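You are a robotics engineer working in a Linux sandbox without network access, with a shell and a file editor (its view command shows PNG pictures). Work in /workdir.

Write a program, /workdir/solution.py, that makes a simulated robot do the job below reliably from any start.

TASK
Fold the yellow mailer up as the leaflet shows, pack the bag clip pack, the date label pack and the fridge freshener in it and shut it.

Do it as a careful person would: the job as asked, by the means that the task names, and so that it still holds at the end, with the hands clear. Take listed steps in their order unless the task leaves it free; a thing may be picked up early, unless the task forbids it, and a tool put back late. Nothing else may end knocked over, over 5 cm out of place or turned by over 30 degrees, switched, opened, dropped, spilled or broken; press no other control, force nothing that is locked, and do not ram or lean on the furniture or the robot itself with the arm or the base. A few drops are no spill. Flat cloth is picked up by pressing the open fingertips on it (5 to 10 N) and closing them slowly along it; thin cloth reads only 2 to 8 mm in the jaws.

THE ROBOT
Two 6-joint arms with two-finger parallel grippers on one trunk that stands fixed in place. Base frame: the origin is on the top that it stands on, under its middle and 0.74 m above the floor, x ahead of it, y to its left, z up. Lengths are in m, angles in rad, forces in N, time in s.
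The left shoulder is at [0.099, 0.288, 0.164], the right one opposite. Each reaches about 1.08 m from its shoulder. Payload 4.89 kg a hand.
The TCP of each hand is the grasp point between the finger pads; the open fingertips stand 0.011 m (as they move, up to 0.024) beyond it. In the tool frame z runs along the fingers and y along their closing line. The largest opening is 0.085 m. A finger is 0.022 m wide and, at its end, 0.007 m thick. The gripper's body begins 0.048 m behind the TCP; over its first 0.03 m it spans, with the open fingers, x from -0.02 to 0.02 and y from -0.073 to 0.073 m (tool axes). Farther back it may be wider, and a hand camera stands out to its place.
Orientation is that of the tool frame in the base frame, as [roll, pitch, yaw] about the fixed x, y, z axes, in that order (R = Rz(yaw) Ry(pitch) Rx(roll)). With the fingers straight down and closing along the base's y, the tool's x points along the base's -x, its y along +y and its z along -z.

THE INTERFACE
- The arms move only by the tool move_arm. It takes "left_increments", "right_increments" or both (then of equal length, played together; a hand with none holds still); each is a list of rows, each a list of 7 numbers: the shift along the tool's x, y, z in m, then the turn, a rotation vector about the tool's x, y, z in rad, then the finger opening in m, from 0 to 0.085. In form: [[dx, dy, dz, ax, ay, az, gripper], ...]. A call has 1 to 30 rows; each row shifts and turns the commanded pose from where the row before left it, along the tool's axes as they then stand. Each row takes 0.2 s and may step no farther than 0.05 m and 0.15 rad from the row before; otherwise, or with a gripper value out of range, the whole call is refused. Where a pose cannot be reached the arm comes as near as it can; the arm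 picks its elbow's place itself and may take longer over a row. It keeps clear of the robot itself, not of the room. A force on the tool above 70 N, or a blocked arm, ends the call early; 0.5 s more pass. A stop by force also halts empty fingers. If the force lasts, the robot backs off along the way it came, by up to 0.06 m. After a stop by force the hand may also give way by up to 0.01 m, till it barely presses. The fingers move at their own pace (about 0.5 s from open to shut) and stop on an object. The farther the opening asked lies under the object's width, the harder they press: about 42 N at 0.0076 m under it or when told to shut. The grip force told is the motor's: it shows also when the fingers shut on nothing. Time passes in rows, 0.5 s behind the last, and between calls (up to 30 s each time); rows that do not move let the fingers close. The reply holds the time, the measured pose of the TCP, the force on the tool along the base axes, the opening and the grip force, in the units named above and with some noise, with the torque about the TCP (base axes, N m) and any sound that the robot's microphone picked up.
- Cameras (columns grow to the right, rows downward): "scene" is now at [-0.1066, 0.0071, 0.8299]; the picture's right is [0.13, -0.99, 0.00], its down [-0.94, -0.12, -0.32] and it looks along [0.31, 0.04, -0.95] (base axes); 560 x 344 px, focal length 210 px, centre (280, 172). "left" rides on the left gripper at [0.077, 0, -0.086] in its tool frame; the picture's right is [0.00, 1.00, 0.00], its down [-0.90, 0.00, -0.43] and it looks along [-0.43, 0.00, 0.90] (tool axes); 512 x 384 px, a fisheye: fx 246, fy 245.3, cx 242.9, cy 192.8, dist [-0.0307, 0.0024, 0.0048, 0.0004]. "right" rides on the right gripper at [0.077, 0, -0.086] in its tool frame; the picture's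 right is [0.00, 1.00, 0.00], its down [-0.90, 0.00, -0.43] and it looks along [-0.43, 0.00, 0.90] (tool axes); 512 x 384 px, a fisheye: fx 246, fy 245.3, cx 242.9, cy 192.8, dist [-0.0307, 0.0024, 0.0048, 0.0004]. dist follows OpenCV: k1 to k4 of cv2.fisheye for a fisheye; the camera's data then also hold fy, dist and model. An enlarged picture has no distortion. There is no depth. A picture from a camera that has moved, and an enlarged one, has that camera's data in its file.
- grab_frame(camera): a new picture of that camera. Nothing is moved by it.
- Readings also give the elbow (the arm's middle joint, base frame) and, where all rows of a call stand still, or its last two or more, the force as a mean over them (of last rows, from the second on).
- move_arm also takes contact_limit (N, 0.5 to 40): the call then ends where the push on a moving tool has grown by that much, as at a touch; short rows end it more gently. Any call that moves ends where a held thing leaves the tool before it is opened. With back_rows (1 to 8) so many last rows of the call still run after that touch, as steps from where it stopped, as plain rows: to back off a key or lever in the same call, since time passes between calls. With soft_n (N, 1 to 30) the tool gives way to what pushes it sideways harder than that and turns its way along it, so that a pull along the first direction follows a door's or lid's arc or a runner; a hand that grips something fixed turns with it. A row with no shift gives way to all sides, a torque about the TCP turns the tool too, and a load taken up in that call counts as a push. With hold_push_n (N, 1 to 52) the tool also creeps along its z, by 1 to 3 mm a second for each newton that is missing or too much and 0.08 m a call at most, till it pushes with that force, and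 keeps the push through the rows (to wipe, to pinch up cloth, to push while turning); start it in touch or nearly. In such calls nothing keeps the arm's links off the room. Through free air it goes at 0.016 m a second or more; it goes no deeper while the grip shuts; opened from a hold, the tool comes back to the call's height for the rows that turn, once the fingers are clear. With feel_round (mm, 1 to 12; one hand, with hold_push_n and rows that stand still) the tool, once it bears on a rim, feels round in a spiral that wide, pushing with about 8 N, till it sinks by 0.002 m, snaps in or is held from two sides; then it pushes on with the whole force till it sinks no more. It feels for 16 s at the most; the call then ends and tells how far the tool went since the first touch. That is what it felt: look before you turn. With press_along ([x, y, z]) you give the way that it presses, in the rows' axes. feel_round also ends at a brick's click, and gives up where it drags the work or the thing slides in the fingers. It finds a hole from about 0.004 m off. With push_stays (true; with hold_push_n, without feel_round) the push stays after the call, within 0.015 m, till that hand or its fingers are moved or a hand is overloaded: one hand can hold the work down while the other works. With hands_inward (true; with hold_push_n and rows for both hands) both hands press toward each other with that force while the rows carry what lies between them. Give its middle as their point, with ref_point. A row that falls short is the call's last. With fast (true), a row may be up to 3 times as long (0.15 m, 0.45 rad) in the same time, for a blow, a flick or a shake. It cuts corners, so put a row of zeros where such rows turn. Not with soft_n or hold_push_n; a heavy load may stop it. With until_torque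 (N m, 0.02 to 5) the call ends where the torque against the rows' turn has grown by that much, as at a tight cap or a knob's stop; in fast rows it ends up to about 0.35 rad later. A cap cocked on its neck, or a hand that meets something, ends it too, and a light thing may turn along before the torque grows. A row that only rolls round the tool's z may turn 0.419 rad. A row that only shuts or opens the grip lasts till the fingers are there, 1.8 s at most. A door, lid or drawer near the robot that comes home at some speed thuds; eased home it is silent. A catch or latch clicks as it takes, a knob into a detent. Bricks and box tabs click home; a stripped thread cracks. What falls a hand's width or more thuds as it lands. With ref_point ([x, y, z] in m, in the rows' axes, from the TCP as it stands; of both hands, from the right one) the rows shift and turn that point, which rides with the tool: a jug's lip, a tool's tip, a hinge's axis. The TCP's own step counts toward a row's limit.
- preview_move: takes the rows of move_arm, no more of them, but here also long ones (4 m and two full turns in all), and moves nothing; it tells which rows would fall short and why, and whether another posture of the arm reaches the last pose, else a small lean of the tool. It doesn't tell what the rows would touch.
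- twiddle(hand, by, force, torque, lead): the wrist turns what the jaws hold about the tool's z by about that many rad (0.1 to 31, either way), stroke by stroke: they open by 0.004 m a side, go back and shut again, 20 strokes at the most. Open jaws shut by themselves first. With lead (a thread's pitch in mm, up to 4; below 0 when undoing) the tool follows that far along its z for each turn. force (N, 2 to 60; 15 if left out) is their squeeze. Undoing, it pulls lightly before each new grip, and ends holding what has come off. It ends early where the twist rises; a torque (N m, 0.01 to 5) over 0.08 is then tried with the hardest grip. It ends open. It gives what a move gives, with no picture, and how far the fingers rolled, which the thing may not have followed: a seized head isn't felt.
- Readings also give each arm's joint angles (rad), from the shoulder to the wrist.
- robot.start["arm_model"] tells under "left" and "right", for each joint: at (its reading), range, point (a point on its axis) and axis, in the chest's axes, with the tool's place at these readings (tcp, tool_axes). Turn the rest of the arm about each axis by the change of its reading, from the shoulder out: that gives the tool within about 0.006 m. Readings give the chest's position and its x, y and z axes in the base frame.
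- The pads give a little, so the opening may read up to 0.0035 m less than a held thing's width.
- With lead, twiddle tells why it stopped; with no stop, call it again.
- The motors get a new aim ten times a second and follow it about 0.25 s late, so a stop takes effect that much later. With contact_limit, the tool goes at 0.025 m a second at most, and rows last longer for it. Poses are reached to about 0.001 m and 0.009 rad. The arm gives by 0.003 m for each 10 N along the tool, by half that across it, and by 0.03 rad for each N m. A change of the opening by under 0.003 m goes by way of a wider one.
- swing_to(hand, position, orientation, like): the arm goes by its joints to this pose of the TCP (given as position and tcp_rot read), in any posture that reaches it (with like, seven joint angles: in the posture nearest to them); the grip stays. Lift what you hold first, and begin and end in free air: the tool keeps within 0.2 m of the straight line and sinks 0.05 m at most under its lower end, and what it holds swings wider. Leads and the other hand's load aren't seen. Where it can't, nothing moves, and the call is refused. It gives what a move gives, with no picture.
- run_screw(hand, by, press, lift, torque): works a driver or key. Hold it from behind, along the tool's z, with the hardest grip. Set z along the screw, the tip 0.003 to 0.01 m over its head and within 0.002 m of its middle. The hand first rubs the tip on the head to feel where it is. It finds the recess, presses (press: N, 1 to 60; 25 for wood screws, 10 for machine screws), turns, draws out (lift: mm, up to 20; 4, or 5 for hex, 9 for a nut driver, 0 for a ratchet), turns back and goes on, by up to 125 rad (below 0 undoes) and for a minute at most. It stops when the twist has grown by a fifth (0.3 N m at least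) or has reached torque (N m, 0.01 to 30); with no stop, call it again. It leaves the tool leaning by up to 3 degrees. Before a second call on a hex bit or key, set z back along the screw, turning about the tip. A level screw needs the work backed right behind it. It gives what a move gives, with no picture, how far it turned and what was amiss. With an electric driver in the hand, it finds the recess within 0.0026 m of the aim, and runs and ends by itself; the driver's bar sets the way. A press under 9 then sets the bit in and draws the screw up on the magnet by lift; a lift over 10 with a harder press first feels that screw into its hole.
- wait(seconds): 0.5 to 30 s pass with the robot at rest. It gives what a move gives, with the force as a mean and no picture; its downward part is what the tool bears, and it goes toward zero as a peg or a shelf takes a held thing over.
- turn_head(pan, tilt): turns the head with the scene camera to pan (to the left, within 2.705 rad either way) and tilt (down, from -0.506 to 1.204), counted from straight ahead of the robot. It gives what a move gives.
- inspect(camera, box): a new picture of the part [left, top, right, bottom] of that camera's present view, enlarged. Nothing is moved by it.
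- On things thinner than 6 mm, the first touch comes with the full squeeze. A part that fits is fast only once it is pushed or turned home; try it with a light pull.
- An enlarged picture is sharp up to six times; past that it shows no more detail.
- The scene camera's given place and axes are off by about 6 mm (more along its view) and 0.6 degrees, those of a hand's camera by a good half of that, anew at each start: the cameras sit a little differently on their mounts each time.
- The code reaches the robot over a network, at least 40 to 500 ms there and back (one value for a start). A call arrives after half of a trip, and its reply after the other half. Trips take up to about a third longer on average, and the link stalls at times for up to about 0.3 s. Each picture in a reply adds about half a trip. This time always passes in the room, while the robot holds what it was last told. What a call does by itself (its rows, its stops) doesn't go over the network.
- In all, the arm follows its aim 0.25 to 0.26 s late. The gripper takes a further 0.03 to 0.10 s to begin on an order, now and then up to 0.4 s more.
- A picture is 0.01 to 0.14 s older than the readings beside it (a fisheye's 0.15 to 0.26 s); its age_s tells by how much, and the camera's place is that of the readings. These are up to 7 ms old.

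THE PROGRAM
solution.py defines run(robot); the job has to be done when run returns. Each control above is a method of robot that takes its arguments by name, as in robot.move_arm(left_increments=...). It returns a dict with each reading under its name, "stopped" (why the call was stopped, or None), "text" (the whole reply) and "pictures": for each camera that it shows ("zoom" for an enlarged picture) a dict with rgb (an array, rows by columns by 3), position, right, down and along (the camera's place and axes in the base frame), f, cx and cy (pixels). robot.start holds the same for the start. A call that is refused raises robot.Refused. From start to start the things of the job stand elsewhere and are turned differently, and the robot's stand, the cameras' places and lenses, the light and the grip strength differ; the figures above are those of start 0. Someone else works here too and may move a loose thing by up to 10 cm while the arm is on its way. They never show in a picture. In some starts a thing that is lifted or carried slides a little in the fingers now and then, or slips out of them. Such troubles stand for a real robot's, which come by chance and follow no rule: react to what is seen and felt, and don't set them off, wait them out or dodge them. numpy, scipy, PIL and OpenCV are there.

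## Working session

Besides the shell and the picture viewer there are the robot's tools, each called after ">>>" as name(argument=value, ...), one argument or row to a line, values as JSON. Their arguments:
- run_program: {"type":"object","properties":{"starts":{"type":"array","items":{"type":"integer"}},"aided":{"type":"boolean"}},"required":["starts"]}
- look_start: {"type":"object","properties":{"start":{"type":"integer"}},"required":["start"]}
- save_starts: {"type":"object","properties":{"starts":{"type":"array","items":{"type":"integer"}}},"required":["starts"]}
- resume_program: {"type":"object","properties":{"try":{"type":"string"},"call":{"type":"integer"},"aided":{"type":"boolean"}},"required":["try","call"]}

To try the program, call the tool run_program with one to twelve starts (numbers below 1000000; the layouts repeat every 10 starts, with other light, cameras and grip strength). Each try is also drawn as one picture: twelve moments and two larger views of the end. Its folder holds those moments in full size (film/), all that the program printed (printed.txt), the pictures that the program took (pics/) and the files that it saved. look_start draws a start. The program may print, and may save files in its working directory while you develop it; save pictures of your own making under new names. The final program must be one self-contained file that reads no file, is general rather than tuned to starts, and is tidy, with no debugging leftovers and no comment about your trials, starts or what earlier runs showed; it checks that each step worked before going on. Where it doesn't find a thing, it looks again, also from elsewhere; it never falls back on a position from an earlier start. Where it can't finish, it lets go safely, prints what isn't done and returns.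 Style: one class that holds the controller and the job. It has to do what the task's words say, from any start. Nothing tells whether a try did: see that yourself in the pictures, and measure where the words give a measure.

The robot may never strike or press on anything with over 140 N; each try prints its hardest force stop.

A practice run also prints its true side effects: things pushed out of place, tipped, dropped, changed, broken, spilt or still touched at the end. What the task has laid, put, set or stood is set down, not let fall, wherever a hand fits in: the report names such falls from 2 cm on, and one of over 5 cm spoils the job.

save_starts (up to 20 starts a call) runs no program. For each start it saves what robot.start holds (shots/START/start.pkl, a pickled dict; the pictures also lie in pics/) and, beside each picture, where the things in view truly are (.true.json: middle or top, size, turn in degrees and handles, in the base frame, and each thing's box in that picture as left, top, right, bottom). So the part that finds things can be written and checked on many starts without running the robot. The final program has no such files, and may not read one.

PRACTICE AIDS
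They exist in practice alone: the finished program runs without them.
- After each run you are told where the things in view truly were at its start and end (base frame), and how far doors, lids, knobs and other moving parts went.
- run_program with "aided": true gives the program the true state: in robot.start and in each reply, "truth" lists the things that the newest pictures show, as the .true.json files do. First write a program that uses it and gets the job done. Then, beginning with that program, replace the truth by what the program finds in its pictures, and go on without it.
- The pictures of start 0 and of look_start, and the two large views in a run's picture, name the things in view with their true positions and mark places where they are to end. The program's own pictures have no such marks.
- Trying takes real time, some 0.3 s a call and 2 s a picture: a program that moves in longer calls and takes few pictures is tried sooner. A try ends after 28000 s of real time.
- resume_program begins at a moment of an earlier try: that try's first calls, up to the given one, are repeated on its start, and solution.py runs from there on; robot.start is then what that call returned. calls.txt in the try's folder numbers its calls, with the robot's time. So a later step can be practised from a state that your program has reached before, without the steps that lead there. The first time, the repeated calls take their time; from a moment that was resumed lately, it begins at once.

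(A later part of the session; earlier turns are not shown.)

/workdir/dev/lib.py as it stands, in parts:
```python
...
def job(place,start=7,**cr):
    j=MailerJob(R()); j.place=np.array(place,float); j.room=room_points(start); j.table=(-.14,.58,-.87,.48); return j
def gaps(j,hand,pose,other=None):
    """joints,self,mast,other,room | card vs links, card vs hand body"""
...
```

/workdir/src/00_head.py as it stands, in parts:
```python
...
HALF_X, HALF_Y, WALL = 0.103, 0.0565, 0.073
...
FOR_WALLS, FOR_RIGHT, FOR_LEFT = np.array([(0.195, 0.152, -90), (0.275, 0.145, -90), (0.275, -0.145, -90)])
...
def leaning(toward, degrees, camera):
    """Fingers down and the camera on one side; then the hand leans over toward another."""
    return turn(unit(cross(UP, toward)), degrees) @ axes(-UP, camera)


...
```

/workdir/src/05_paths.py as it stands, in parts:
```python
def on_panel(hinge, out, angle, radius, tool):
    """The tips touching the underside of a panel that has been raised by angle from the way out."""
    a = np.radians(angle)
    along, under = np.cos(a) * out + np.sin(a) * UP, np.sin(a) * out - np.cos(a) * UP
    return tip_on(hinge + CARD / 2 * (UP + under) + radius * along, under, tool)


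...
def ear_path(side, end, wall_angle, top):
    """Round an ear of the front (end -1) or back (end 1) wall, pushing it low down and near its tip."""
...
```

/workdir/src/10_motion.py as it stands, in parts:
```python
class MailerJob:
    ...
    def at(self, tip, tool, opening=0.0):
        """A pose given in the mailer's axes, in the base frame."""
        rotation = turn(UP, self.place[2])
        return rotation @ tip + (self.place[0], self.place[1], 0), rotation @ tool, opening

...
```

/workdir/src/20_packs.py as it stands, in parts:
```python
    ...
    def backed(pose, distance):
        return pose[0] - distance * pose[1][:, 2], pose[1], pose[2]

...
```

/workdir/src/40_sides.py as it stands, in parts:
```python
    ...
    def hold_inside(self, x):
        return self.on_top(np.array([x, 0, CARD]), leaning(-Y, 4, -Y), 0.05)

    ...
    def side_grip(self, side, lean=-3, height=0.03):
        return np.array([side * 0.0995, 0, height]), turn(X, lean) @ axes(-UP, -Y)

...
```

```bash
cd /workdir && cat src/30_fold.py src/40_sides.py
```

```text
    # ---- Holding the mailer down ----

    def on_top(self, point, tool, opening=0.0):
        """The tips resting on a level face, round this point of the mailer."""
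        rise = PAD[0] * abs(tool[2, 0]) + (PAD[1] + opening / 2) * abs(tool[2, 1])
        return self.at(point + rise * UP + (opening > 0) * tips_short(opening) * tool[:, 2], tool, opening)

    def press(self, hand, pose, newtons=26):
        """From just above it, press the tips on a spot."""
        tip, tool, opening = pose
        depth = min(newtons, 26) / STIFFNESS
        self.go(hand, *[(tip + height * UP, tool, opening) for height in (0.012, 0.004, 0.0, -0.5 * depth, -depth)])
        self.bear_down(hand, newtons)

    def bear_down(self, hand, newtons):
        for _ in range(4):
            missing = newtons - self.force(hand)[2]
            if missing < 0.15 * newtons:
                return
            self.go(hand, self.shifted(hand, -UP * min(0.005, 1.1 * missing / STIFFNESS)))
        if self.force(hand)[2] < 0.5 * newtons:
            raise Failed(f"the {hand} hand finds nothing to press on")

    def release(self, hand, rise=0.03):
        """Lift the tips off; open ones have been spread by the push and so are told to open a little."""
        opening = self.opening[hand] and min(0.085, self.reply[hand + "_gripper_width"] + 0.005)
        tip, tool = self.measured(hand)
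        self.move({hand: [(tip + 0.002 * UP, tool, opening)]})
        self.go(hand, self.shifted(hand, rise * UP))

    def best_path(self, hand, options, other):
        """Of several ways to do a step, given in the mailer's axes, the one with the most room."""
        paths = [[self.at(*pose) for pose in path] for path in options]
        return max(paths, key=lambda path: self.room_for(hand, path[::3] + path[-1:], self.arm(OTHER[hand], other)))

    def hold_and_approach(self, holder, hold, start, newtons=26):
        """Press the mailer down with one hand, with the other one ready to begin. No hold: it is held already."""
        pressing = self.force(holder)[2] > 0.6 * newtons
        if hold is None or pressing and np.linalg.norm((self.measured(holder)[0] - hold[0])[:2]) < 0.012:
            self.travel(OTHER[holder], start)
            return
        for hand in HANDS:
            if self.force(hand)[2] > 5:
                self.release(hand)
        self.approach({holder: (hold[0] + 0.03 * UP, *hold[1:]), OTHER[holder]: start})
        self.press(holder, hold, newtons)

    def follow(self, hand, path, **options):
        self.go(hand, *[self.at(*pose) for pose in path], **options)

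    def persist(self, step, *arguments):
        """Do a step; where it goes wrong, draw back, look again and try anew."""
        for tries_left in (3, 2, 1, 0):
            try:
                return step(*arguments)
            except Failed as trouble:
                if not tries_left:
                    raise
                self.note("RETRY", trouble)
                self.draw_back()
                self.locate()

    def draw_back(self):
        for hand in HANDS:
            if self.force(hand)[2] > 5:
                self.release(hand)
            if self.aim[hand][0][2] < 0.12:
                self.move({hand: [self.backed(self.shifted(hand, 0), 0.12 - self.aim[hand][0][2])]}, step=0.015)

    def lean_on(self, hand, out, newtons, most):
        """Creep inward till the fingers push with this force; an edge has to be met within most."""
        tip, tool = self.aim[hand]
        for _ in range(4):
            self.go(hand, *[self.shifted(hand, 0)] * 9, hold_push_n=newtons, press_along=(tool.T @ -out).tolist())
            if (tip - self.aim[hand][0]) @ out > most:
                break
            if self.force(hand) @ out > newtons - 2.5:
                return
        raise Failed("the fingers missed the edge of the card")

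    def scoop(self, hand, hold, hinge, out, length, top, cameras):
        """Take a flat panel's edge up by the friction of a pad, so that it stays a little off the table."""
        frame = turn(UP, self.place[2])
        angles, outward = np.linspace(0.06 / length, top, int(top * length / 0.9) + 2), frame @ out
        ways = [[pad_on_edge(hinge, out, angle, length, leaning(out, 6, camera)) for angle in angles] for camera in cameras]
        tip, tool, opening = self.best_path(hand, ways, hold)[0]
        self.hold_and_approach(OTHER[hand], hold, (tip + 0.005 * outward + 0.035 * UP, tool, opening), 32)
        self.go(hand, *[(tip + 0.005 * outward + height * UP, tool, opening) for height in (0.012, 0.004, 0.001, -0.001)])
        for _ in range(4):
            if not 1.5 < self.force(hand)[2] < 5 and self.measured(hand)[0][2] > tip[2] - 0.005:
                self.go(hand, self.shifted(hand, UP * (self.force(hand)[2] - 3.5) / 2500))
        self.lean_on(hand, outward, 12, 0.016)
        off = self.aim[hand][0] - tip
        for low, high in zip(angles, angles[1:]):
            shares = np.linspace(0, 1, 11)[1:] ** 1.5 if low == angles[0] else np.array([0.12, 0.3, 0.55, 0.8, 1.0])
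            poses = [self.at(*pad_on_edge(hinge, out, angle, length, frame.T @ tool)) for angle in low + shares * (high - low)]
            self.go(hand, *[(at + off, tool, opening) for at, _, _ in poses])
            if self.force(hand) @ outward < 1.8:
                break
            radial = np.cos(np.radians(high)) * outward + np.sin(np.radians(high)) * UP
            off = off + 0.00015 * (self.force(hand) @ radial - 11) * outward
        self.check("scooped", hand)
        self.go(hand, self.shifted(hand, 0.008 * outward), self.shifted(hand, 0.025 * outward + 0.02 * UP))

    def free_edge(self, panel, point, hinge, out):
        """Angle and distance from a crease to the underside of a free edge, as the card now stands."""
        rotation, shift = panel_frames((0, 0, 0), self.creases)[panel]
        chord = rotation @ point + shift - hinge - CARD / 2 * UP
        return np.degrees(np.arctan2(chord[2], chord @ out)), np.hypot(chord[2], chord @ out)

    def under_edge(self, hinge, out, angle, length, tool):
        """How far the tips can reach past an edge and still clear the table."""
        room = on_edge(hinge, out, angle, length, tool)[2] - PAD[0] * abs(tool[2, 0]) - 0.002
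        if room < 0.003:
            raise Failed("the card lies too flat for a finger to get under it")
        return min(0.022, room / -tool[2, 2])

    # ---- Front and back walls ----

    def work_line(self):
        """Where across the blank the left hand fits in between the mast and its own base."""
        return max(0.026, self.place[1] - 0.123)

    def hold_floor(self):
        return self.on_top(np.array([self.work_line() + 0.004, 0.034, CARD]), leaning(unit(X + Y), 25, unit(X + Y)))

    def scoop_end(self, end):
        """Lift the edge of the front wall (end -1) or of the tuck flap (end 1) off the table."""
        length, top = (WALL, 48) if end < 0 else (FLAP_END - LID, 39)
        self.scoop("left", self.hold_floor(), np.array([self.work_line(), -HALF_Y if end < 0 else LID, 0]), end * Y, length, top, (X, -X))
        self.creases.update({"front": 20} if end < 0 else {"lid": 8})

    def hold_side(self):
        return self.on_top(np.array([0.205, 0, CARD]), leaning(X, 12, X), 0.062)

    def overhangs(self):
        return self.at(FLAP_END * Y, np.eye(3))[0][0] > self.table[1] + 0.04

    def raise_back(self):
        """Swing back wall, lid and flap up by the flap's edge, without sliding on it, so that the lid stays straight."""
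        hinge, outward = np.array([0.055, HALF_Y, 0]), turn(UP, self.place[2]) @ Y
        start, length = self.free_edge("flap", FLAP_END * Y, hinge, Y)

        def tool(angle):
            return leaning(Y, 40 if self.overhangs() else np.interp(angle, (28, 70), (8, 35)), -Y)

        overlap = 0.025 if self.overhangs() else self.under_edge(hinge, Y, start, length, tool(start))
        first = self.at(on_edge(hinge, Y, start, length, tool(start), overlap), tool(start))
        self.hold_and_approach("right", self.hold_side(), self.backed((first[0] + 0.01 * outward, *first[1:]), 0.05))
        self.go("left", *[self.backed((first[0] + 0.01 * outward, *first[1:]), back) for back in (0.008, 0)])
        if self.overhangs():
            self.go("left", first)
        else:
            self.lean_on("left", outward, 5, 0.03)
        off = self.aim["left"][0] - first[0]
        poses = [self.at(on_edge(hinge, Y, angle, length - 0.0025 * min(1, (angle - start) / 12), tool(angle), overlap), tool(angle))
                 for angle in start + (58 - start) * np.linspace(0, 1, 26)[1:] ** 1.3]
        self.go("left", *[(tip + off, *rest) for tip, *rest in poses])
        self.check("rising", "left")
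        radius = length - overlap + 0.003
        self.follow("left", [(on_panel(hinge, Y, angle, radius + 0.00006 * (angle - 60), tool(angle)), tool(angle)) for angle in range(64, 137, 6)])
        self.check("up", "left")
        self.follow("left", [(on_panel(hinge, Y, angle, radius, tool(angle)), tool(angle)) for angle in range(124, 63, -12)] +
                    [(on_panel(hinge, Y, 56, length + 0.03, tool(90)), tool(90))])
        self.creases["back"] = 62

    def fold_back(self):
        hinge, start = np.array([0.08, HALF_Y, 0]), self.creases["back"]
        angles = [start - 10, *np.linspace(start, 124, 8), *OVERFOLD]
        tools = [leaning(Y, np.interp(angle, (70, 140), (46, 30)), Y) for angle in angles]
        poses = [self.at(on_panel(hinge, Y, angle, overfold_radius(angle), tool), tool) for angle, tool in zip(angles, tools)]
        self.hold_and_approach("right", self.hold_side(), self.backed(poses[0], 0.05))
        self.bear_down("right", 38)
        self.go("left", *poses, step=0.02)
        self.check("over", "left")
        self.go("left", *poses[-4::-2], poses[0], self.backed(poses[0], 0.05), step=0.025)
        self.creases["back"] = 84

    def fold_front(self):
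        hinge, tool = np.array([self.work_line(), -HALF_Y, 0]), leaning(-Y, 28, -Y)
        start = self.creases["front"]
        overlap = min(0.014, self.under_edge(hinge, -Y, start, WALL, tool))
        first = on_edge(hinge, -Y, start, WALL, tool, overlap) - 0.012 * Y
        self.hold_and_approach("right", self.hold_floor(), self.at(first + 0.04 * UP, tool))
        self.bear_down("right", 40)
        rising = [(on_edge(hinge, -Y, angle, WALL - 0.002, tool, overlap), tool) for angle in np.arange(start, 60, 8)]
        over = [(on_panel(hinge, -Y, angle, min(overfold_radius(angle), 0.063), tool), tool) for angle in (*range(65, 125, 10), *OVERFOLD)]
        self.follow("left", [(first, tool)] + rising + over, step=0.012)
        self.check("over", "left")
        self.follow("left", over[-4::-2] + over[:1] + [(over[0][0] + 0.06 * UP, tool)], step=0.02)
        self.creases["front"] = 84

    # ---- Moving the box by one of its walls ----

    def box_room(self, hand, grip, route):
        """The room that an arm has while it leads the box along a route with this grip."""
        here, rooms = self.place, []
        for self.place in route:
            pose = self.at(*grip)
            room = self.room_for(hand, [pose], self.arm(OTHER[hand], self.rest_poses(OTHER[hand])[0]))
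            if room > -1:
                room = min(room, point_gap(tuple(part[:9] for part in self.arm(hand, pose)), self.obstacles()))
            rooms.append(room)
        self.place = here
        return min(rooms)

    def squeeze(self, hand, thickness):
        """Shut the fingers, all in one go so that they press with their whole force, on a wall this thick."""
        self.go(hand, self.shifted(hand, 0, 0.0))
        if not -0.0022 < self.reply[hand + "_gripper_width"] - thickness < 0.002:
            raise Failed("the fingers missed the wall")

    def pinch_front(self, hand, grip):
        """Take the front wall between the fingers from above, which stands it upright."""
        tip, tool, _ = self.at(grip[0] - 0.012 * Y, grip[1])
        self.travel(hand, (tip + 0.055 * UP, tool, 0.05))
        self.go(hand, *[(tip + height * UP, tool, 0.05) for height in (0.04, 0.025, 0.01, 0)], self.at(*grip, 0.035))
        self.squeeze(hand, CARD)
        self.creases["front"] = 82

    def lead(self, hand, grip, goal):
        """Slide the box, held by a wall, to another place."""
        poses = []
        for self.place in route_between(self.place, goal):
            poses.append(self.at(*grip[:2]))
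        self.go(hand, *poses, poses[-1])

    def unpinch(self, hand):
        self.go(hand, self.shifted(hand, 0, 0.035))
        self.go(hand, self.shifted(hand, 0.065 * UP), step=0.025)

    def shift_box(self, goal):
        route = route_between(self.place, goal)
        grips = [(hand, (np.array([x, -HALF_Y, 0.045]), axes(-UP, camera)))
                 for hand in HANDS for x in (0.05, -0.05) for camera in (X, -X)]
        hand, grip = max(grips, key=lambda each: self.box_room(*each, route[[0, len(route) // 2, -1]]))
        self.draw_back()
        self.make_way(hand)
        self.pinch_front(hand, grip)
        self.lead(hand, grip, goal)
        self.unpinch(hand)

    # ---- Ears and side walls ----

    def hold_inside(self, x):
        return self.on_top(np.array([x, 0, CARD]), leaning(-Y, 4, -Y), 0.05)

    def fold_ear(self, side, end, hold):
        hand, wall = HANDS[side > 0], "back" if end > 0 else "front"
        path = [self.at(*pose) for pose in ear_path(side, end, self.creases[wall], 150)]
        self.hold_and_approach(OTHER[hand], hold, self.backed(path[0], 0.04))
        self.go(hand, *path, path[-1], step=0.014)
        self.check("ear", hand)
        self.go(hand, *path[-3:12:-2], path[12], self.backed(path[12], 0.09), step=0.02)
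        self.creases[wall + " ear", side] = 78

    def scoop_side(self, side, hold):
        self.scoop(HANDS[side > 0], hold, np.array([side * 0.18, 0, 0]), side * X, SIDE_END - 0.18, 50, (-Y,))
        self.creases["top", side] = self.creases["inner", side] = 10

    def raise_side(self, side, hold):
        """Swing outer and inner wall up together by the free edge."""
        hand, out, hinge = HANDS[side > 0], side * X, np.array([side * HALF_X, 0, 0])
        start, length = self.free_edge(("inner", side), SIDE_END * out, hinge, out)
        tool, outward = leaning(out, 10, -Y), turn(UP, self.place[2]) @ out
        overlap = min(0.018, self.under_edge(hinge, out, start, length, tool))
        first = self.at(*pad_on_edge(hinge, out, start, length, tool, 0.06, overlap))
        self.hold_and_approach(OTHER[hand], hold, self.backed((first[0] + 0.008 * outward, *first[1:]), 0.04))
        self.go(hand, *[self.backed((first[0] + 0.008 * outward, *first[1:]), back) for back in (0.008, 0)])
        self.lean_on(hand, outward, 5, 0.025)
        off = self.aim[hand][0] - first[0]
        poses = [self.at(*pad_on_edge(hinge, out, angle, length - 0.002 * min(1, (angle - start) / 12), tool, 0.06, overlap))
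                 for angle in start + (94 - start) * np.linspace(0, 1, 28)[1:] ** 1.3]
        self.go(hand, *[(tip + off, *rest) for tip, *rest in poses[:16]])
        self.check("rising", hand)
        self.go(hand, *[(tip + off, *rest) for tip, *rest in poses[16:]])
        self.check("up", hand)
        self.go(hand, *poses[-3:15:-3], self.shifted(hand, 0.07 * outward + 0.04 * UP))
        self.creases["outer", side] = 36

    def roll_side(self, side, hold):
        """Stand a side wall up and roll its inner wall over till it nearly meets the ears."""
        hand = HANDS[side > 0]
        path = [self.at(*pose) for pose in roll_path(side, self.creases["outer", side] - 10)]
        self.hold_and_approach(OTHER[hand], hold, self.backed(path[0], 0.05))
        self.go(hand, *path[:-5], step=0.012)
        self.go(hand, *path[-5:], path[-1], step=0.006)
        self.check("rolled", hand)
        self.creases.update({("outer", side): 88, ("top", side): 16, ("inner", side): 108, ("front ear", side): 90, ("back ear", side): 90})

    def hold_back_wall(self, hand):
        """From the side, pinch the back wall and its open ear, which stands the wall upright."""
        out = X if hand == "right" else -X
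        tip, tool = 0.091 * out + (0, HALF_Y, 0.028), leaning(out, 55, out)
        wide = self.at(tip + 0.014 * Y, tool, 0.065)
        self.travel(hand, self.backed(wide, 0.085))
        self.go(hand, wide, self.at(tip, tool, 0.04), step=0.02)
        self.squeeze(hand, CARD)
        self.creases["back"] = 88

    def side_grip(self, side, lean=-3, height=0.03):
        return np.array([side * 0.0995, 0, height]), turn(X, lean) @ axes(-UP, -Y)

    def lock_side(self, side):
        """Pinch the rolled wall flat, then slide down it till the palm presses its top and the tabs click home."""
        hand = HANDS[side > 0]
        tip, tool = self.side_grip(side, 18, 0.036)
        self.go(hand, self.at(tip - side * 0.0135 * X + 0.006 * UP, tool, 0.042), self.at(tip - side * 0.0065 * X, tool, 0.036), step=0.006)
        self.go(hand, self.shifted(hand, 0, 0.0))
        self.go(hand, self.at(tip, tool))
        self.check("shut", hand)
        self.go(hand, self.at(tip, tool, 0.014))
        self.go(hand, self.at(*self.side_grip(side, 18, 0.014), 0.014), step=0.006)
        for _ in range(5):
            self.go(hand, *[self.shifted(hand, -0.0035 * UP)] * 2)
            if self.force(hand)[2] > 25:
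                break
        self.check("pressed", hand)
        self.go(hand, self.at(tip, tool, 0.014), step=0.008)
        self.squeeze(hand, 0.0098)
        self.creases.update({(panel, side): 90 for panel in ("outer", "top", "inner")})

    def bend_lid_back(self, hand):
        """Bend the lid back a little, out of the way of the hands."""
        hinge, tool = np.array([-0.05, HALF_Y, WALL]), leaning(-Y, 40, -X)
        path = [self.at(on_panel(hinge, -Y, angle, 0.085, tool), tool) for angle in (55, 70, 85, 100, 115, 130, 140, 140)]
        self.travel(hand, path[0])
        self.go(hand, *path[1:], step=0.02)
        self.check("lid back", hand)
        self.go(hand, *path[-3:1:-1])
        self.creases["lid"] = -15

    def fold_sides(self):
        hold = self.hold_inside(-0.055)
        self.fold_ear(1, 1, hold)
        self.fold_ear(1, -1, None)
        self.scoop_side(1, None)
        self.raise_side(1, None)
        self.roll_side(1, None)
        self.mark("rolled")
        self.release("left", 0.1)
        self.pinch_front("left", (np.array([-0.04, -HALF_Y, 0.045]), axes(-UP, -X)))
        self.unpinch("left")
        self.check("front")
        self.hold_back_wall("left")
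        self.mark("b2")
        self.lock_side(1)
        self.mark("locked")
        self.second_side()

    def second_side(self):
        self.go("left", self.shifted("left", 0, 0.04))
        self.go("left", self.backed(self.shifted("left", 0), 0.085))
        self.locate()
        self.bend_lid_back("left")
        self.make_way("right")
        self.go("right", self.shifted("right", 0, 0.016))
        self.go("right", self.at(*self.side_grip(1), 0.016))
        self.squeeze("right", 0.0098)
        self.lead("right", self.side_grip(1), FOR_LEFT)
        self.go("right", self.shifted("right", -0.003 * UP))
        self.locate()
        self.mark("at left")
        self.fold_ear(-1, 1, None)
        self.fold_ear(-1, -1, None)
        self.locate()
        self.mark("left ears")
        self.scoop_side(-1, None)
        self.locate()
        self.mark("left scooped")
        self.raise_side(-1, None)
        self.locate()
        self.mark("left raised")
        self.roll_side(-1, None)
        self.lock_side(-1)
        self.mark("left locked")
```

```bash
cd /workdir && cat src/20_packs.py dev/dbg.py dev/lib.py dev/t1.py dev/mk.sh dev/last.sh dev/dr.sh dev/room.py; cat dev/f10.py
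```

```text
    # ---- Taking up and setting down a pack ----

    @staticmethod
    def grasp_pose(name, place, style, base=0.0):
        """The hand round a pack that lies at this place and height. style: camera's end, lean along and across."""
        end, along, across = style
        tool = turn(UP, place[2]) @ turn(X, across) @ leaning(X, along, end * X)
        width = PACKS[name][1]
        low = 0.003 + PAD[0] * abs(np.sin(np.radians(along))) + width / 2 * abs(np.sin(np.radians(across)))
        return np.array([place[0], place[1], base + low]) + tips_short(width) * tool[:, 2], tool, width + 0.022

    @staticmethod
    def backed(pose, distance):
        return pose[0] - distance * pose[1][:, 2], pose[1], pose[2]

    def rest_poses(self, hand):
        """Where a hand can wait; the first is the usual one."""
        side = 1 if hand == "left" else -1
        spots = ((0.36, 0.40, 0.38), (0.20, 0.78, 0.45), (-0.05, 0.80, 0.45), (0.35, 0.05, 0.42), (0.10, 0.10, 0.42))
        return [(np.array([x, side * y, z]), axes(-UP, unit((0.06 - x, side * (0.42 - y), 0))), self.opening[hand])
                for x, y, z in spots]

    def room_at(self, hand, poses):
        """The room on these poses with the other hand waiting at the best place, and that place."""
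        best = (-1.0, None)
        for wait in self.rest_poses(OTHER[hand]):
            room = self.room_for(hand, poses, self.arm(OTHER[hand], wait))
            if room > best[0]:
                best = (room, wait)
            if room > 0.012:
                break
        return best

    def grasp_room(self, hand, name, place, style):
        pose = self.grasp_pose(name, place, style)
        others = [pack_points(*pack) for pack in self.packs.items() if pack[0] != name]
        room, wait = self.room_at(hand, [pose, self.backed(pose, 0.06)])
        if others and room > -1:
            room = min(room, point_gap(self.arm(hand, pose), np.concatenate(others)))
        return room, wait

    def holds(self, hand, name):
        return abs(self.reply[hand + "_gripper_width"] + 0.001 - PACKS[name][1]) < 0.005

    def take(self, hand, name, style):
        """Pick a pack up from the table. Returns whether the hand has it."""
        place = self.packs[name]
        self.make_way(hand, self.grasp_room(hand, name, place, style)[1])
        self.travel(hand, self.backed(self.grasp_pose(name, place, style), 0.06))
        if not self.look_at_pack(hand, name) or np.abs((self.packs[name] - place) / (0.02, 0.02, 20)).max() > 1:
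            return False
        pose = self.grasp_pose(name, self.packs[name], style)
        self.go(hand, self.backed(pose, 0.035), self.backed(pose, 0.024), step=0.02)
        if self.move({hand: [pose]}, contact_limit=8) and self.measured(hand)[0][2] > pose[0][2] + 0.005:
            self.go(hand, self.backed(pose, 0.06))
            return False
        self.go(hand, self.shifted(hand, 0, PACKS[name][1] - 0.008))
        if self.holds(hand, name):
            self.move({hand: [self.shifted(hand, 0.045 * UP)]}, step=0.015)
        if self.holds(hand, name):
            del self.packs[name]
            return True
        self.go(hand, self.shifted(hand, 0, pose[2]))
        self.go(hand, self.backed(pose, 0.06))
        return False

    def set_down(self, hand, name, pose, spread):
        """Lower the pack in the hand till it lies at this pose, let go and draw back."""
        tip, tool, squeeze = pose[0], pose[1], self.opening[hand]
        self.move({hand: [(tip + 0.010 * UP, tool, squeeze)] * 2}, step=0.015)
        if self.holds(hand, name):
            self.move({hand: [(tip - 0.008 * UP, tool, squeeze)]}, step=0.003, contact_limit=4)
        done = self.holds(hand, name) and abs(self.measured(hand)[0][2] - tip[2]) < 0.0075
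        self.go(hand, self.shifted(hand, 0, PACKS[name][1] + spread))
        self.go(hand, self.backed(self.shifted(hand, 0), 0.06), step=0.02)
        return done

    def grasps(self, name, place, leans=(0,), least=0.008):
        """Each (hand, style) that can take a pack at this place, the roomiest and most upright first."""
        if nearest(pack_points(name, place), BASES) < 0.145:
            return []
        found = []
        for hand in HANDS:
            for style in [(end, along, 0) for end in (1, -1) for along in leans]:
                room = self.grasp_room(hand, name, place, style)[0]
                if room > least:
                    found.append((min(room, 0.025) - 0.0003 * abs(style[1]) + 0.005 * (place[1] > 0) * (hand == "left"), hand, style))
        return [grasp[1:] for grasp in sorted(found, reverse=True)]

    def free_spots(self, name):
        """Spots on the table that are clear of the other packs and the fixed things, the nearest first."""
        near, far, right, left = self.table
        taken = np.concatenate([pack_points(*pack) for pack in self.packs.items() if pack[0] != name] + [self.room])
        spots = [np.array([x, y, 0]) for x in np.arange(near + 0.06, far - 0.06, 0.025) for y in np.arange(right + 0.08, left - 0.08, 0.025)]
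        spots = [spot for spot in spots if nearest(spot[None], taken) > 0.10 and np.hypot(*spot[:2]) > 0.115
                 and nearest(spot[None], BASES) > 0.19]
        return sorted(spots, key=lambda spot: np.linalg.norm(spot[:2] - self.packs[name][:2]))

    def parking(self, name, keep_free):
        """A hand, a grasp and a place for putting a pack aside, or None."""
        spots = [spot for spot in self.free_spots(name) if nearest(spot[None], keep_free) > 0.08]
        spots.sort(key=lambda spot: abs(spot[1]) + 0.5 * abs(spot[0] - 0.1) + 0.3 * np.linalg.norm(spot[:2] - self.packs[name][:2]))
        for hand, style in self.grasps(name, self.packs[name], (0, 15, -15, 30, -30)):
            waiting = self.arm(OTHER[hand], self.grasp_room(hand, name, self.packs[name], style)[1])
            for spot in spots:
                for goal in [spot + (0, 0, angle) for angle in range(0, 360, 45)]:
                    if all(self.room_for(hand, [self.grasp_pose(name, goal, way, height)], waiting) > 0.015
                           for way in (style, (style[0], 0, 0)) for height in (0, 0.05)):
                        return hand, style, goal
        return None

    def drag_pack(self, name, keep_free):
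        """With a fingertip on it, slide a pack that no hand gets round to a spot where one does."""
        place, height = self.packs[name], PACKS[name][2]
        points = pack_points(name, place)
        lying = np.concatenate([pack_points(*pack) for pack in self.packs.items() if pack[0] != name]
                               + [self.obstacles(lowest=0.0, packs=False)])

        def cost(spot):
            way = np.concatenate([points + (spot - place) * (share, share, 0) for share in np.linspace(0.15, 1, 10)])
            blocked = nearest(way, lying) < 0.009 or nearest(way, BASES) < min(0.1, nearest(points, BASES)) or nearest(way, MAST[0][:1]) < 0.06
            return np.linalg.norm((spot - place)[:2]) + blocked + 0.15 * (nearest(way[-len(points):], keep_free) < 0.03)

        for spot in sorted(self.free_spots(name)[:120], key=cost):
            goal = np.array([spot[0], spot[1], place[2]])
            if np.linalg.norm((goal - place)[:2]) < 0.03 or not self.grasps(name, goal, least=0.015):
                continue
            for lean in (8, 22, 40):
                options = []
                for hand in HANDS:
                    for toward in range(0, 360, 45):
                        for camera in (toward + 90, toward - 90, toward + 180):
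                            tool = leaning(heading(toward), lean, heading(camera))
                            top = height + sum(half * abs(tool[2, i]) for i, half in enumerate(PAD))
                            poses = [(np.array([at[0], at[1], top + rise]), tool, 0.0) for at, rise in ((place, 0.04), (place, 0), (goal, 0), (goal, 0.04))]
                            options.append((*self.room_at(hand, poses), hand, poses))
                room, wait, hand, poses = max(options, key=lambda option: option[0])
                if room > 0.012:
                    self.make_way(hand, wait)
                    self.travel(hand, poses[0])
                    if self.look_at_pack(hand, name) and np.linalg.norm((self.packs[name] - place)[:2]) < 0.02:
                        self.press(hand, (poses[1][0] + (self.packs[name] - place) * (1, 1, 0), *poses[1][1:]), 9)
                        self.move({hand: [self.shifted(hand, (goal - self.packs[name]) * (1, 1, 0))] * 2}, step=0.012)
                        self.release(hand, 0.05)
                        self.packs[name] = goal
                        if self.look_at_pack(hand, name):
                            return
                    self.find_packs()
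                    return
        raise Failed(f"no hand can get at the {name}")

    def put_aside(self, keep_free):
        """Move the packs that lie where the blank has to go."""
        for _ in range(10):
            in_the_way = [name for name, place in self.packs.items() if nearest(pack_points(name, place), keep_free) < 0.015]
            if not in_the_way:
                return
            plans = [(name, self.parking(name, keep_free)) for name in in_the_way]
            name, plan = min(plans, key=lambda each: each[1] is None)
            if plan is None:
                self.drag_pack(name, keep_free)
                continue
            hand, style, goal = plan
            if self.take(hand, name, style):
                pose = self.grasp_pose(name, goal, style)
                if self.carry(hand, name, pose[0] + 0.045 * UP, pose[1]) and self.set_down(hand, name, pose, 0.022):
                    self.packs[name] = goal
                    continue
            self.find_packs()
        raise Failed("the packs could not be put out of the blank's way")

    def carry(self, hand, name, tip, tool):
        """Take the pack in the hand to a pose. Returns whether the hand still has it."""
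        try:
            self.travel(hand, (tip, tool, self.opening[hand]))
        except Failed:
            if self.holds(hand, name):
                raise
        return self.holds(hand, name)

    # ---- Sliding the flat blank ----

    def blank_route(self):
        """A way for the blank to the place for its first folds that keeps clear of the fixed things."""
        ways = []
        for laps in (-360, 0, 360):
            goal = FOR_WALLS + (0, 0, laps)
            for middle in (None, (0.21, 0.06), (0.21, -0.02), (0.21, 0.12)):
                between = [] if middle is None else [np.array([*middle, self.place[2]]), np.array([*middle, goal[2]])]
                route = route_between(self.place, *between, goal)
                swept = np.concatenate([placed(FLAT_POINTS, place) for place in route[1::2]])
                low = self.room[self.room[:, 2] < 0.03]
                cost = len(route) + 3000 * max(0, 0.03 - nearest(low, swept) if len(low) else 0)
                cost += 15 * sum(nearest(pack_points(*pack), swept) < 0.015 for pack in self.packs.items())
                ways.append((cost, route))
        return min(ways, key=lambda way: way[0])[1]

    def stroke(self, route):
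        """The poses of both hands, far apart on the blank, that take it as far as possible along its route."""
        near, far = self.table[:2]
        spots = [np.array([side * x, y, 0]) for side in (1, -1) for x, y in
                 ((0.218, 0), (0.14, 0), (0.124, -0.088), (0.124, 0.088), (0.122, 0.19), (0.06, -0.093), (0.05, 0.272),
                  (0.06, 0.093), (0.06, 0))]
        marks = [*range(0, len(route) - 1, 3), len(route) - 1]
        reaches = {hand: [] for hand in HANDS}
        for hand in HANDS:
            away = self.arm(OTHER[hand], self.rest_poses(OTHER[hand])[2])
            for spot, tool in [(spot, leaning(X, lean, -X)) for spot in spots for lean in (8, 25)]:
                path, arms = [(placed(spot, place) + PAD[0] * abs(tool[2, 0]) * UP, tool, 0.0) for place in route], []
                for pose in [path[index] for index in marks]:
                    if not near + 0.02 < pose[0][0] < far - 0.02 or self.room_for(hand, [pose], away) < 0.008:
                        break
                    arms.append(self.arm(hand, pose))
                reaches[hand].append((path, arms))
        best = (0, None)
        for (left, left_arms), (right, right_arms) in [(a, b) for a in reaches["left"] for b in reaches["right"]]:
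            apart, count = min(0.34, np.linalg.norm(left[0][0] - right[0][0])), 0
            if apart < 0.19 or left[0][0][1] < right[0][0][1] - 0.05:
                continue
            for index, one, two in zip(marks, left_arms, right_arms):
                if (capsule_gaps(one, two) - OTHER_MARGIN).min() < 0.015:
                    break
                count = index + 1
            worth = (count + 3) * apart ** 2 - 0.01 * (left[0][0][2] + right[0][0][2]) / PAD[0]
            if count > 1 and worth > best[0]:
                best = (worth, {"left": left[:count], "right": right[:count]})
        if best[1] is None:
            raise Failed("the hands find no hold on the blank to slide it")
        return best[1]

    def slide_blank(self):
        """With a fingertip of each hand pressed on it, slide and turn the blank to the place for its first folds."""
        for _ in range(14):
            off = self.place - FOR_WALLS
            if np.hypot(*off[:2]) < 0.008 and abs((off[2] + 180) % 360 - 180) < 3:
                return
            route = self.blank_route()
            self.put_aside(np.concatenate([placed(FLAT_POINTS, place) for place in
                                           (*route[::2], *route_between(FOR_WALLS, FOR_RIGHT, FOR_LEFT)[::3])]))
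            paths = self.stroke(route)

            def level(pose, height):
                return pose[0] + height * UP, pose[1], 0.0

            self.approach({hand: level(paths[hand][0], 0.035) for hand in HANDS})
            self.go_both({hand: [level(paths[hand][0], z) for z in (0.015, 0.006, 0.002, -0.001, -0.003)] for hand in HANDS})
            depth = {hand: -0.003 - np.clip((20 - self.force(hand)[2]) / STIFFNESS, -0.002, 0.004) for hand in HANDS}
            self.move({hand: [level(pose, depth[hand]) for pose in paths[hand][:1] + paths[hand] + paths[hand][-1:]] for hand in HANDS})
            self.go_both({hand: [self.shifted(hand, 0.01 * UP), self.shifted(hand, 0.06 * UP)] for hand in HANDS})
            self.place = route[len(paths["left"]) - 1].copy()
            self.locate()
        raise Failed("the blank could not be slid to where both hands reach it")


import os, pickle, copy, sys, time
np.set_printoptions(precision=4, suppress=True, linewidth=200)
LOG = open('log.txt', 'w')
def log(*a): print(*a, file=LOG, flush=True)
START = int(os.path.basename(os.getcwd()).split('start')[-1].split('_')[0]) if 'start' in os.getcwd() else int(os.environ.get('START', 5))
TABLES = {0:(-.33,.39,-.62,.72),1:(-.38,.34,-.58,.77),2:(-.33,.39,-.63,.72),3:(-.33,.39,-.63,.72),4:(-.33,.39,-.63,.72),9:(-.38,.34,-.67,.68),
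          5:(-.10,.61,-.72,.62),6:(-.10,.62,-.82,.53),7:(-.14,.58,-.87,.48),8:(-.10,.62,-.82,.53)}
def crease_key(n):
    w = n.split()[2:]
    s = {'right': 1, 'left': -1}.get(w[0])
    if s is None: return {'front wall': 'front', 'back wall': 'back', 'lid': 'lid', 'tuck flap': 'flap'}.get(' '.join(w))
    return ({'outer wall': 'outer', 'wall top': 'top', 'inner wall': 'inner', 'front ear': 'front ear', 'back ear': 'back ear', 'lid wing': 'wing'}[' '.join(w[1:])], s)
def short(k): return k if isinstance(k, str) else ('R' if k[1] > 0 else 'L') + ''.join(x[0] for x in k[0].split()) + ('' if ' ' in k[0] else k[0][1:3])
class Dev(MailerJob):
    KEEP = 'aim opening place creases packs room table'.split()
    verbose = True
    def __init__(s, robot):
        super().__init__(robot); s.S = {}; s.n = 0
    def truth_room(s):
        sys.path.insert(0, '/workdir/dev'); from room import room_points
        s.room = room_points(START); s.table = TABLES[START % 10]
    def resume(s, run):
        S = pickle.load(open('/workdir/runs/%s/state.pkl' % run, 'rb')); k = min(S, key=lambda t: abs(t - s.reply['clock']))
        log('resumed', k, s.reply['clock']); s.__dict__.update(S[k])
    def save(s):
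        s.S[s.reply['clock']] = copy.deepcopy({k: v for k, v in s.__dict__.items() if k not in ('robot', 'reply', 'S', 'n', 'random', 'pictures', 'verbose')})
        pickle.dump(s.S, open('state.pkl', 'wb'))
    def mark(s, name):
        s.save(); log('#### MARK', name, 'clock', s.reply['clock'])
    def loc(s, p): return turn(UP, -s.place[2]) @ (p - (s.place[0], s.place[1], 0))
    def move(s, paths, step=0.045, goes_on=3, **o):
        if goes_on < 3: log('   (left-the-tool stop, going on)')
        r = super().move(paths, step, goes_on, **o)
        import traceback; caller = [f.name for f in traceback.extract_stack()[::-1] if f.name not in ('move', 'go', 'go_both', 'follow')][0]
        if s.verbose or r:
            for h, poses in paths.items():
                p, R = s.measured(h); M = turn(UP, -s.place[2])
                snd = [l for l in s.reply['text'].split('\n') if not l.startswith(('left', 'right', 'clock', 'chest', 'head', 'truth', 'stops so far', 'stopped'))]
                log('%.1f' % s.reply['clock'], caller, h[0], np.round(s.loc(p) * 1000).astype(int), 'e', np.round(M @ (p - poses[-1][0]) * 1000, 1), 'F', np.round(M @ s.force(h)).astype(int),
                    'w%.1f' % (s.reply[h + '_gripper_width'] * 1000) + ('/%.0fN' % s.reply[h + '_grip_force'] if 1.5 < s.reply[h + '_grip_force'] and s.reply[h + '_gripper_width'] > .0008 else ''), ('H%s' % np.round(M @ s.force(OTHER[h])).astype(int) if len(paths) == 1 and np.linalg.norm(s.force(OTHER[h])) > 2 else ''), (str(r)[15:300 if s.n < 1 else 60] if r else ''), *[x[:120] for x in snd], *([s.reply['text'].split('out of reach')[1][:220]] if r == 'out of reach' else []))
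        s.n += bool(r); s.save()
        return r
    def parking(s, name, free):
        r = super().parking(name, free); log('PARK', name, r); return r
    def drag_pack(s, name, free):
        a = s.packs[name].copy(); super().drag_pack(name, free); log('PARK drag', name, a, s.packs.get(name))
    def stroke(s, route):
        r = super().stroke(route); log('STROKE', s.place, len(r['left']), len(route), [(np.round(s.loc(p[0][0]) * 1000), p[0][1][0, 2].round(1)) for p in r.values()]); return r
    frozen = False
    def take_aim(s, h):
        if not s.frozen: super().take_aim(h)
    def note(s, *a): log('  note', *a)
    def truth(s, *cams):
        T = {}
        for c in cams:
            for t in s.robot.grab_frame(camera=c).get('truth', []): T[t['name']] = t
        return T
    def show(s, T, tag):
        o = []
        for n, t in T.items():
            if 'now' in t and abs(t['now']) > 1.4: o.append('%s=%.0f' % (short(crease_key(n)), t['now']))
            elif n == 'yellow mailer': o.insert(0, 'M%s/%s/t%s' % (np.round(s.loc(np.array(t['centre'])) * 1000), t['yaw'], t['tilt']))
        log('  TRUTH', tag, *o)
    def check(s, tag, *cams):
        T = s.truth(*(cams or ('left', 'right'))); s.show(T, tag); return T
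    def locate(s, *a, **k):
        T = s.truth('left', 'right', 'scene'); s.show(T, 'locate')
        if 'yellow mailer' in T:
            yaws = [np.degrees(np.arctan2(t['axis'][1], t['axis'][0])) for n, t in T.items() if n == 'yellow mailer back wall']
            m = T['yellow mailer']; yaw = m['yaw']
            for n, sg in (('yellow mailer back wall', 1), ('yellow mailer front wall', -1)):
                if n in T and abs(m['tilt']) < 1:
                    a = np.degrees(np.arctan2(sg * T[n]['axis'][1], sg * T[n]['axis'][0]))
                    if abs((a - yaw + 180) % 360 - 180) < 1: yaw = yaw + 0.5 * ((a - yaw + 180) % 360 - 180)
            s.place = np.array([m['centre'][0], m['centre'][1], yaw])
        else: log('  NO MAILER IN VIEW')
        for n, t in T.items():
            if 'now' in t: s.creases[crease_key(n)] = t['now']
        s.save()
    def find_packs(s):
        for n, t in s.truth('left', 'right', 'scene').items():
            if n in PACKS: s.packs[n] = np.array([*t['centre'][:2], t['yaw']])
    def look_at_pack(s, hand, name):
        t = s.truth(hand).get(name)
        if t: s.packs[name] = np.array([*t['centre'][:2], s.packs[name][2] + (t['yaw'] - s.packs[name][2] + 90) % 180 - 90])
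        return True
    def seed(s):
        s.truth_room()
        L = {5: ((.193, -.019, -72.4), (.088, .272, -177), (.251, .233, -133), (.109, -.266, -61))}
        d = pickle.load(open('/workdir/dev/layouts.pkl', 'rb'))[START % 10]
        s.place = np.array(d['yellow mailer']); s.packs = {n: np.array(d[n]) for n in PACKS if n in d}


def run(robot):
    j = Dev(robot)
    try: main(j)
    except Exception as e:
        import traceback; log('FAIL', repr(e), [(f.name, f.lineno) for f in traceback.extract_tb(e.__traceback__)][1:]); print('FAIL', repr(e))
import sys,glob,pickle,numpy as np
sys.path.insert(0,'/workdir/dev')
exec(''.join(open(f).read() for f in sorted(glob.glob('/workdir/src/*.py'))))
np.set_printoptions(precision=3, suppress=True, linewidth=200)
from room import room_points
class R:
    start=pickle.load(open('/workdir/shots/5/start.pkl','rb'))
def job(place,start=7,**cr):
    j=MailerJob(R()); j.place=np.array(place,float); j.room=room_points(start); j.table=(-.14,.58,-.87,.48); return j
def gaps(j,hand,pose,other=None):
    """joints,self,mast,other,room | card vs links, card vs hand body"""
    q=joints_for(hand,*pose[:2])
    if q is None: return None
    o=j.arm(OTHER[hand],other or j.rest_poses(OTHER[hand])[0])
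    c=j.clearances(hand,q,pose[2],o,j.room)[:5]
    arm=arm_at(hand,q,pose[2])[2]; pts=j.obstacles(packs=False)[:-len(j.room)-1]
    if not len(pts): return np.round(np.r_[c,1,1]*1000).astype(int)
    return np.round(np.r_[c,point_gap(tuple(p[:8] for p in arm),pts),point_gap(tuple(p[[8,9,12]] for p in arm),pts)]*1000).astype(int)
def hand_sd(pose,P):
    """approx signed distance (m) of points to gripper+camera; pose = shut-tip pose"""
    tip,tool,op=pose if len(pose)==3 else (*pose,0.0)
    L=(P-tip)@tool*1000; x,y,d=L[:,0],abs(L[:,1]),-L[:,2]; h=op*500; sh=tips_short(op)*1000 if op>.012 else 0
    dd=d-sh*np.clip((93-d)/50,0,1)
    yo=np.interp(dd,(0,6,7,48,93,105,125,300),(7.5,7.5,13,31,64,64,40,40))+h*np.interp(dd,(45,93,105),(1,.25,0))
    yi=np.where(d<75,np.interp(dd,(38,75),(h,max(4,.3*h))),-99)
    xo=np.interp(dd,(38,41,88,91),(11,19.5,19.5,37.5))
    def box(*q):
        q=np.array(q); return np.linalg.norm(np.maximum(q,0),axis=0)+np.minimum(q.max(0),0)
    g=box(abs(x)-xo,y-yo,yi-y,-dd,d-300)
    c=box(abs(x-67)-32,y-18,112-d,d-150)
    return np.minimum(g,c)/1000
def dense(outline,step=.004):
    from matplotlib.path import Path
    o=np.array(outline); G=np.stack(np.meshgrid(np.arange(o[:,0].min(),o[:,0].max(),step*2),np.arange(o[:,1].min(),o[:,1].max(),step*2)),-1).reshape(-1,2)
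    G=G[[cv2.pointPolygonTest((o*1000).astype(np.float32),tuple(map(float,g*1000)),False)>0 for g in G]]
    F=np.concatenate([outline_points(outline,step),G]); return np.c_[F,np.zeros(len(F))]
def dense(outline,step=.004):
    o=np.array(outline); G=np.stack(np.meshgrid(np.arange(o[:,0].min(),o[:,0].max(),step*2),np.arange(o[:,1].min(),o[:,1].max(),step*2)),-1).reshape(-1,2)
    G=G[[cv2.pointPolygonTest((o*1000).astype(np.float32),tuple(map(float,g*1000)),False)>0 for g in G]].reshape(-1,2)
    F=np.concatenate([outline_points(outline,step),G]); return np.c_[F,np.zeros(len(F))]
DENSE={n:dense(p[3]) for n,p in PANELS.items()}
def pts(cr,*names):
    F=panel_frames((0,0,0),{**FLAT,**cr}); return np.concatenate([DENSE[n]@F[n][0].T+F[n][1] for n in names or F])
def sd(pose,cr,*names): return int(round(hand_sd(pose,pts(cr,*names)).min()*1000-1.5))


def main(j):
    j.resume('041_start5'); j.locate()
    j.fold_sides()
cd /workdir && cat src/*.py dev/dbg.py dev/t1.py > solution.py && python3 -c "import ast;ast.parse(open('solution.py').read())"
d=$(ls -d /workdir/runs/*/ | tail -1); echo $d; tail -${1:-60} $d/log.txt | cut -c1-330
cd /workdir; export OMP_NUM_THREADS=1 OPENBLAS_NUM_THREADS=1
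echo $* | tr ' ' '\n' | xargs -P2 -I{} sh -c 'python3 dev/dry.py {} > /tmp/o{}.txt 2>&1'
for s in $*; do echo == $s; grep -h "${G:-STROKE\|FAIL}" /tmp/d$s/log.txt | cut -c1-220; grep -v ^FAIL /tmp/o$s.txt | tail -4 | cut -c1-220; done
import json,numpy as np
from scipy.spatial.transform import Rotation
def room_points(n):
    """leaflet + wall from the truth, for dry runs"""
    L={5:(0.427,-0.448,-101),6:(0.469,-0.49,-102),7:(0.343,-0.623,-104),8:(0.444,-0.553,-101)}
    if n%10 not in L: return np.zeros((0,3))
    x,y,a=L[n%10]; R=Rotation.from_euler('z',a,degrees=True).as_matrix()
    P=[(u,v,z) for u in np.linspace(-.21,.21,12) for z in np.linspace(0.01,.265,8) for v in (-.0965+z*0.35,.0965-z*0.35)]
    W=[({7:0.60}.get(n%10,0.63),y,z) for y in np.arange(-0.5,0.6,0.05) for z in np.arange(0.05,0.7,0.05)]
    return np.concatenate([np.array(P)@R.T+(x,y,0),W])
from lib import *
def ear_path2(side, end, wall_angle, top, lean, sw):
    path, height, tilt = [], 0.021, np.radians(wall_angle)
    for angle in np.arange(-25, top + 1, 7.5):
        a = np.radians(angle)
        along, normal = np.array([side * np.cos(a), -end * np.sin(a), 0]), np.array([side * np.sin(a), end * np.cos(a), 0])
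        toward = heading(np.interp(angle,*sw)) * (side, 1, 1)
        tool = leaning(toward, lean, toward)
        point = np.array([side * EAR, end * (HALF_Y + height / np.tan(tilt)), 0]) + 0.037 * along + CARD / 2 * normal
        tip = tip_on(point, normal, tool)
        path.append((np.array([tip[0], tip[1], 0.015]), tool))
    return path
for back,lid in ((68,15),(86,-15),(86,-30)):
  cr={'back':back,'lid':lid}
  for lean,sw in ((35,((90,135),(10,-35))),(45,((90,135),(10,-35))),(50,((90,135),(10,-35))),(45,((40,135),(10,-35))),(50,((20,110),(10,-35))),(45,((20,90),(10,-40)))):
    P=ear_path2(1,1,back,150,lean,sw); print(back,lid,lean,sw,[sd(p,cr,('wing',1),'lid') for p in P[::2]])
```

```bash
cd /workdir/dev && cat > f11.py <<'E'
from lib import *
for st in (5,6,7,8):
  j=job(FOR_RIGHT,st); j.creases.update(back=84,front=84,lid=8)
  P=[j.at(*p) for p in ear_path(1,1,84,150)]
  print(st,[gaps(j,'right',p,j.hold_inside(-.055))[4] for p in [j.backed(P[0],.04)]+P[::3]], gaps(j,'right',j.backed(P[12],.09),j.hold_inside(-.055)))
j=job(FOR_RIGHT,5); j.creases.update(back=88,front=84,lid=8)
for x in (-.05,-.02,0.0):
 for lean in (40,30,25):
  for cam in (-X,X,-Y):
    hinge, tool = np.array([x, HALF_Y, WALL]), leaning(-Y, lean, cam)
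    path = [j.at(on_panel(hinge, -Y, angle, 0.085, tool), tool) for angle in (55, 70, 100, 140)]
    o=j.at(*j.side_grip(1,18,.036),.01)
    print(x,lean,cam,[gaps(j,'left',p,o) for p in (path[0],path[-1])])
E
python3 f11.py
```

```text
5 [np.int64(0), np.int64(12), np.int64(32), np.int64(39), np.int64(60), np.int64(88), np.int64(101), np.int64(110), np.int64(122), np.int64(118)] [ 24  20 176 165  88 153  86]
6 [np.int64(61), np.int64(58), np.int64(90), np.int64(98), np.int64(115), np.int64(137), np.int64(149), np.int64(160), np.int64(173), np.int64(168)] [ 24  20 176 165 143 153  86]
7 [np.int64(23), np.int64(41), np.int64(38), np.int64(38), np.int64(47), np.int64(65), np.int64(84), np.int64(109), np.int64(146), np.int64(156)] [ 24  20 176 165 107 153  86]
8 [np.int64(57), np.int64(44), np.int64(76), np.int64(88), np.int64(101), np.int64(122), np.int64(135), np.int64(145), np.int64(164), np.int64(165)] [ 24  20 176 165 159 153  86]
-0.05 40 [-1. -0. -0.] [array([ 12,  -1, 173,  62, 349, 131,  45]), array([ 31,  34, 186,  68, 229,  16, -38])]
-0.05 40 [1. 0. 0.] [array([ 12,  -1, 173,   1, 349, 131,  45]), array([ 31,  34, 186,  50, 229,  16, -38])]
-0.05 40 [-0. -1. -0.] [array([ 11,  -3, 171,  34, 353, 132,  78]), array([ 31,  34, 186,  62, 230,  16, -38])]
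-0.05 30 [-1. -0. -0.] [array([ 30,  31, 201,  61, 341, 111,  27]), array([ 48,  57, 183,  82, 227,  14, -36])]
-0.05 30 [1. 0. 0.] [array([ 30,  31, 195,   0, 341, 111,  27]), array([ 48,  58, 183,  61, 227,  14, -36])]
-0.05 30 [-0. -1. -0.] [array([ 29,  29, 187,  34, 352, 114,  62]), array([ 46,  58, 183,  71, 237,  14, -38])]
-0.05 25 [-1. -0. -0.] [array([ 39,  47, 196,  62, 332, 102,  18]), array([ 58,  60, 181,  88, 218,  17, -25])]
-0.05 25 [1. 0. 0.] [array([ 39,  47, 196,   1, 332, 102,  18]), array([ 58,  60, 181,  70, 218,  17, -25])]
-0.05 25 [-0. -1. -0.] [array([ 38,  45, 195,  35, 352, 104,  53]), array([ 57,  60, 182,  79, 238,  16, -28])]
-0.02 40 [-1. -0. -0.] [array([ 25,  16, 149,  32, 349, 131,  45]), array([ 43,  39, 194,  40, 229,  16, -37])]
-0.02 40 [1. 0. 0.] [array([ 25,  22, 149, -28, 349, 131,  45]), array([ 43,  51, 194,  35, 229,  16, -37])]
-0.02 40 [-0. -1. -0.] [array([ 24,  21, 147,   4, 353, 132,  78]), array([ 43,  51, 194,  36, 231,  16, -37])]
-0.02 30 [-1. -0. -0.] [array([ 41,  35, 180,  31, 341, 112,  27]), array([ 58,  50, 189,  56, 227,  14, -33])]
-0.02 30 [1. 0. 0.] [array([ 41,  49, 180, -30, 341, 112,  27]), array([ 58,  56, 189,  48, 227,  14, -33])]
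-0.02 30 [-0. -1. -0.] [array([ 40,  48, 163,   4, 352, 114,  62]), array([ 57,  56, 189,  48, 238,  14, -34])]
-0.02 25 [-1. -0. -0.] [array([ 49,  44, 193,  32, 332, 102,  18]), array([ 68,  56, 187,  66, 219,  17, -24])]
-0.02 25 [1. 0. 0.] [array([ 49,  54, 193, -27, 332, 102,  18]), array([ 68,  59, 187,  58, 219,  17, -24])]
-0.02 25 [-0. -1. -0.] [array([ 48,  54, 172,   6, 352, 104,  53]), array([ 67,  58, 187,  56, 238,  16, -27])]
0.0 40 [-1. -0. -0.] [array([ 34,  13, 134,  12, 349, 131,  45]), array([ 51,  34, 198,  22, 229,  16, -33])]
0.0 40 [1. 0. 0.] [array([ 34,  38, 134, -46, 349, 131,  45]), array([ 51,  49, 198,  22, 229,  16, -33])]
0.0 40 [-0. -1. -0.] [array([ 33,  36, 132, -16, 353, 132,  78]), array([ 51,  49, 198,  21, 230,  16, -33])]
0.0 30 [-1. -0. -0.] [array([ 49,  32, 167,  11, 341, 111,  27]), array([ 66,  46, 194,  40, 227,  14, -37])]
0.0 30 [1. 0. 0.] [array([ 49,  49, 167, -50, 341, 111,  27]), array([ 66,  55, 194,  40, 227,  14, -37])]
0.0 30 [-0. -1. -0.] [array([ 48,  49, 148, -16, 352, 114,  62]), array([ 65,  55, 194,  34, 237,  14, -40])]
0.0 25 [-1. -0. -0.] [array([ 57,  41, 179,  12, 332, 102,  18]), array([ 76,  52, 191,  50, 218,  17, -25])]
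0.0 25 [1. 0. 0.] [array([ 57,  53, 179, -44, 332, 102,  18]), array([ 76,  57, 191,  50, 218,  17, -25])]
0.0 25 [-0. -1. -0.] [array([ 56,  53, 157, -14, 352, 104,  53]), array([ 74,  57, 192,  37, 238,  16, -28])]
```

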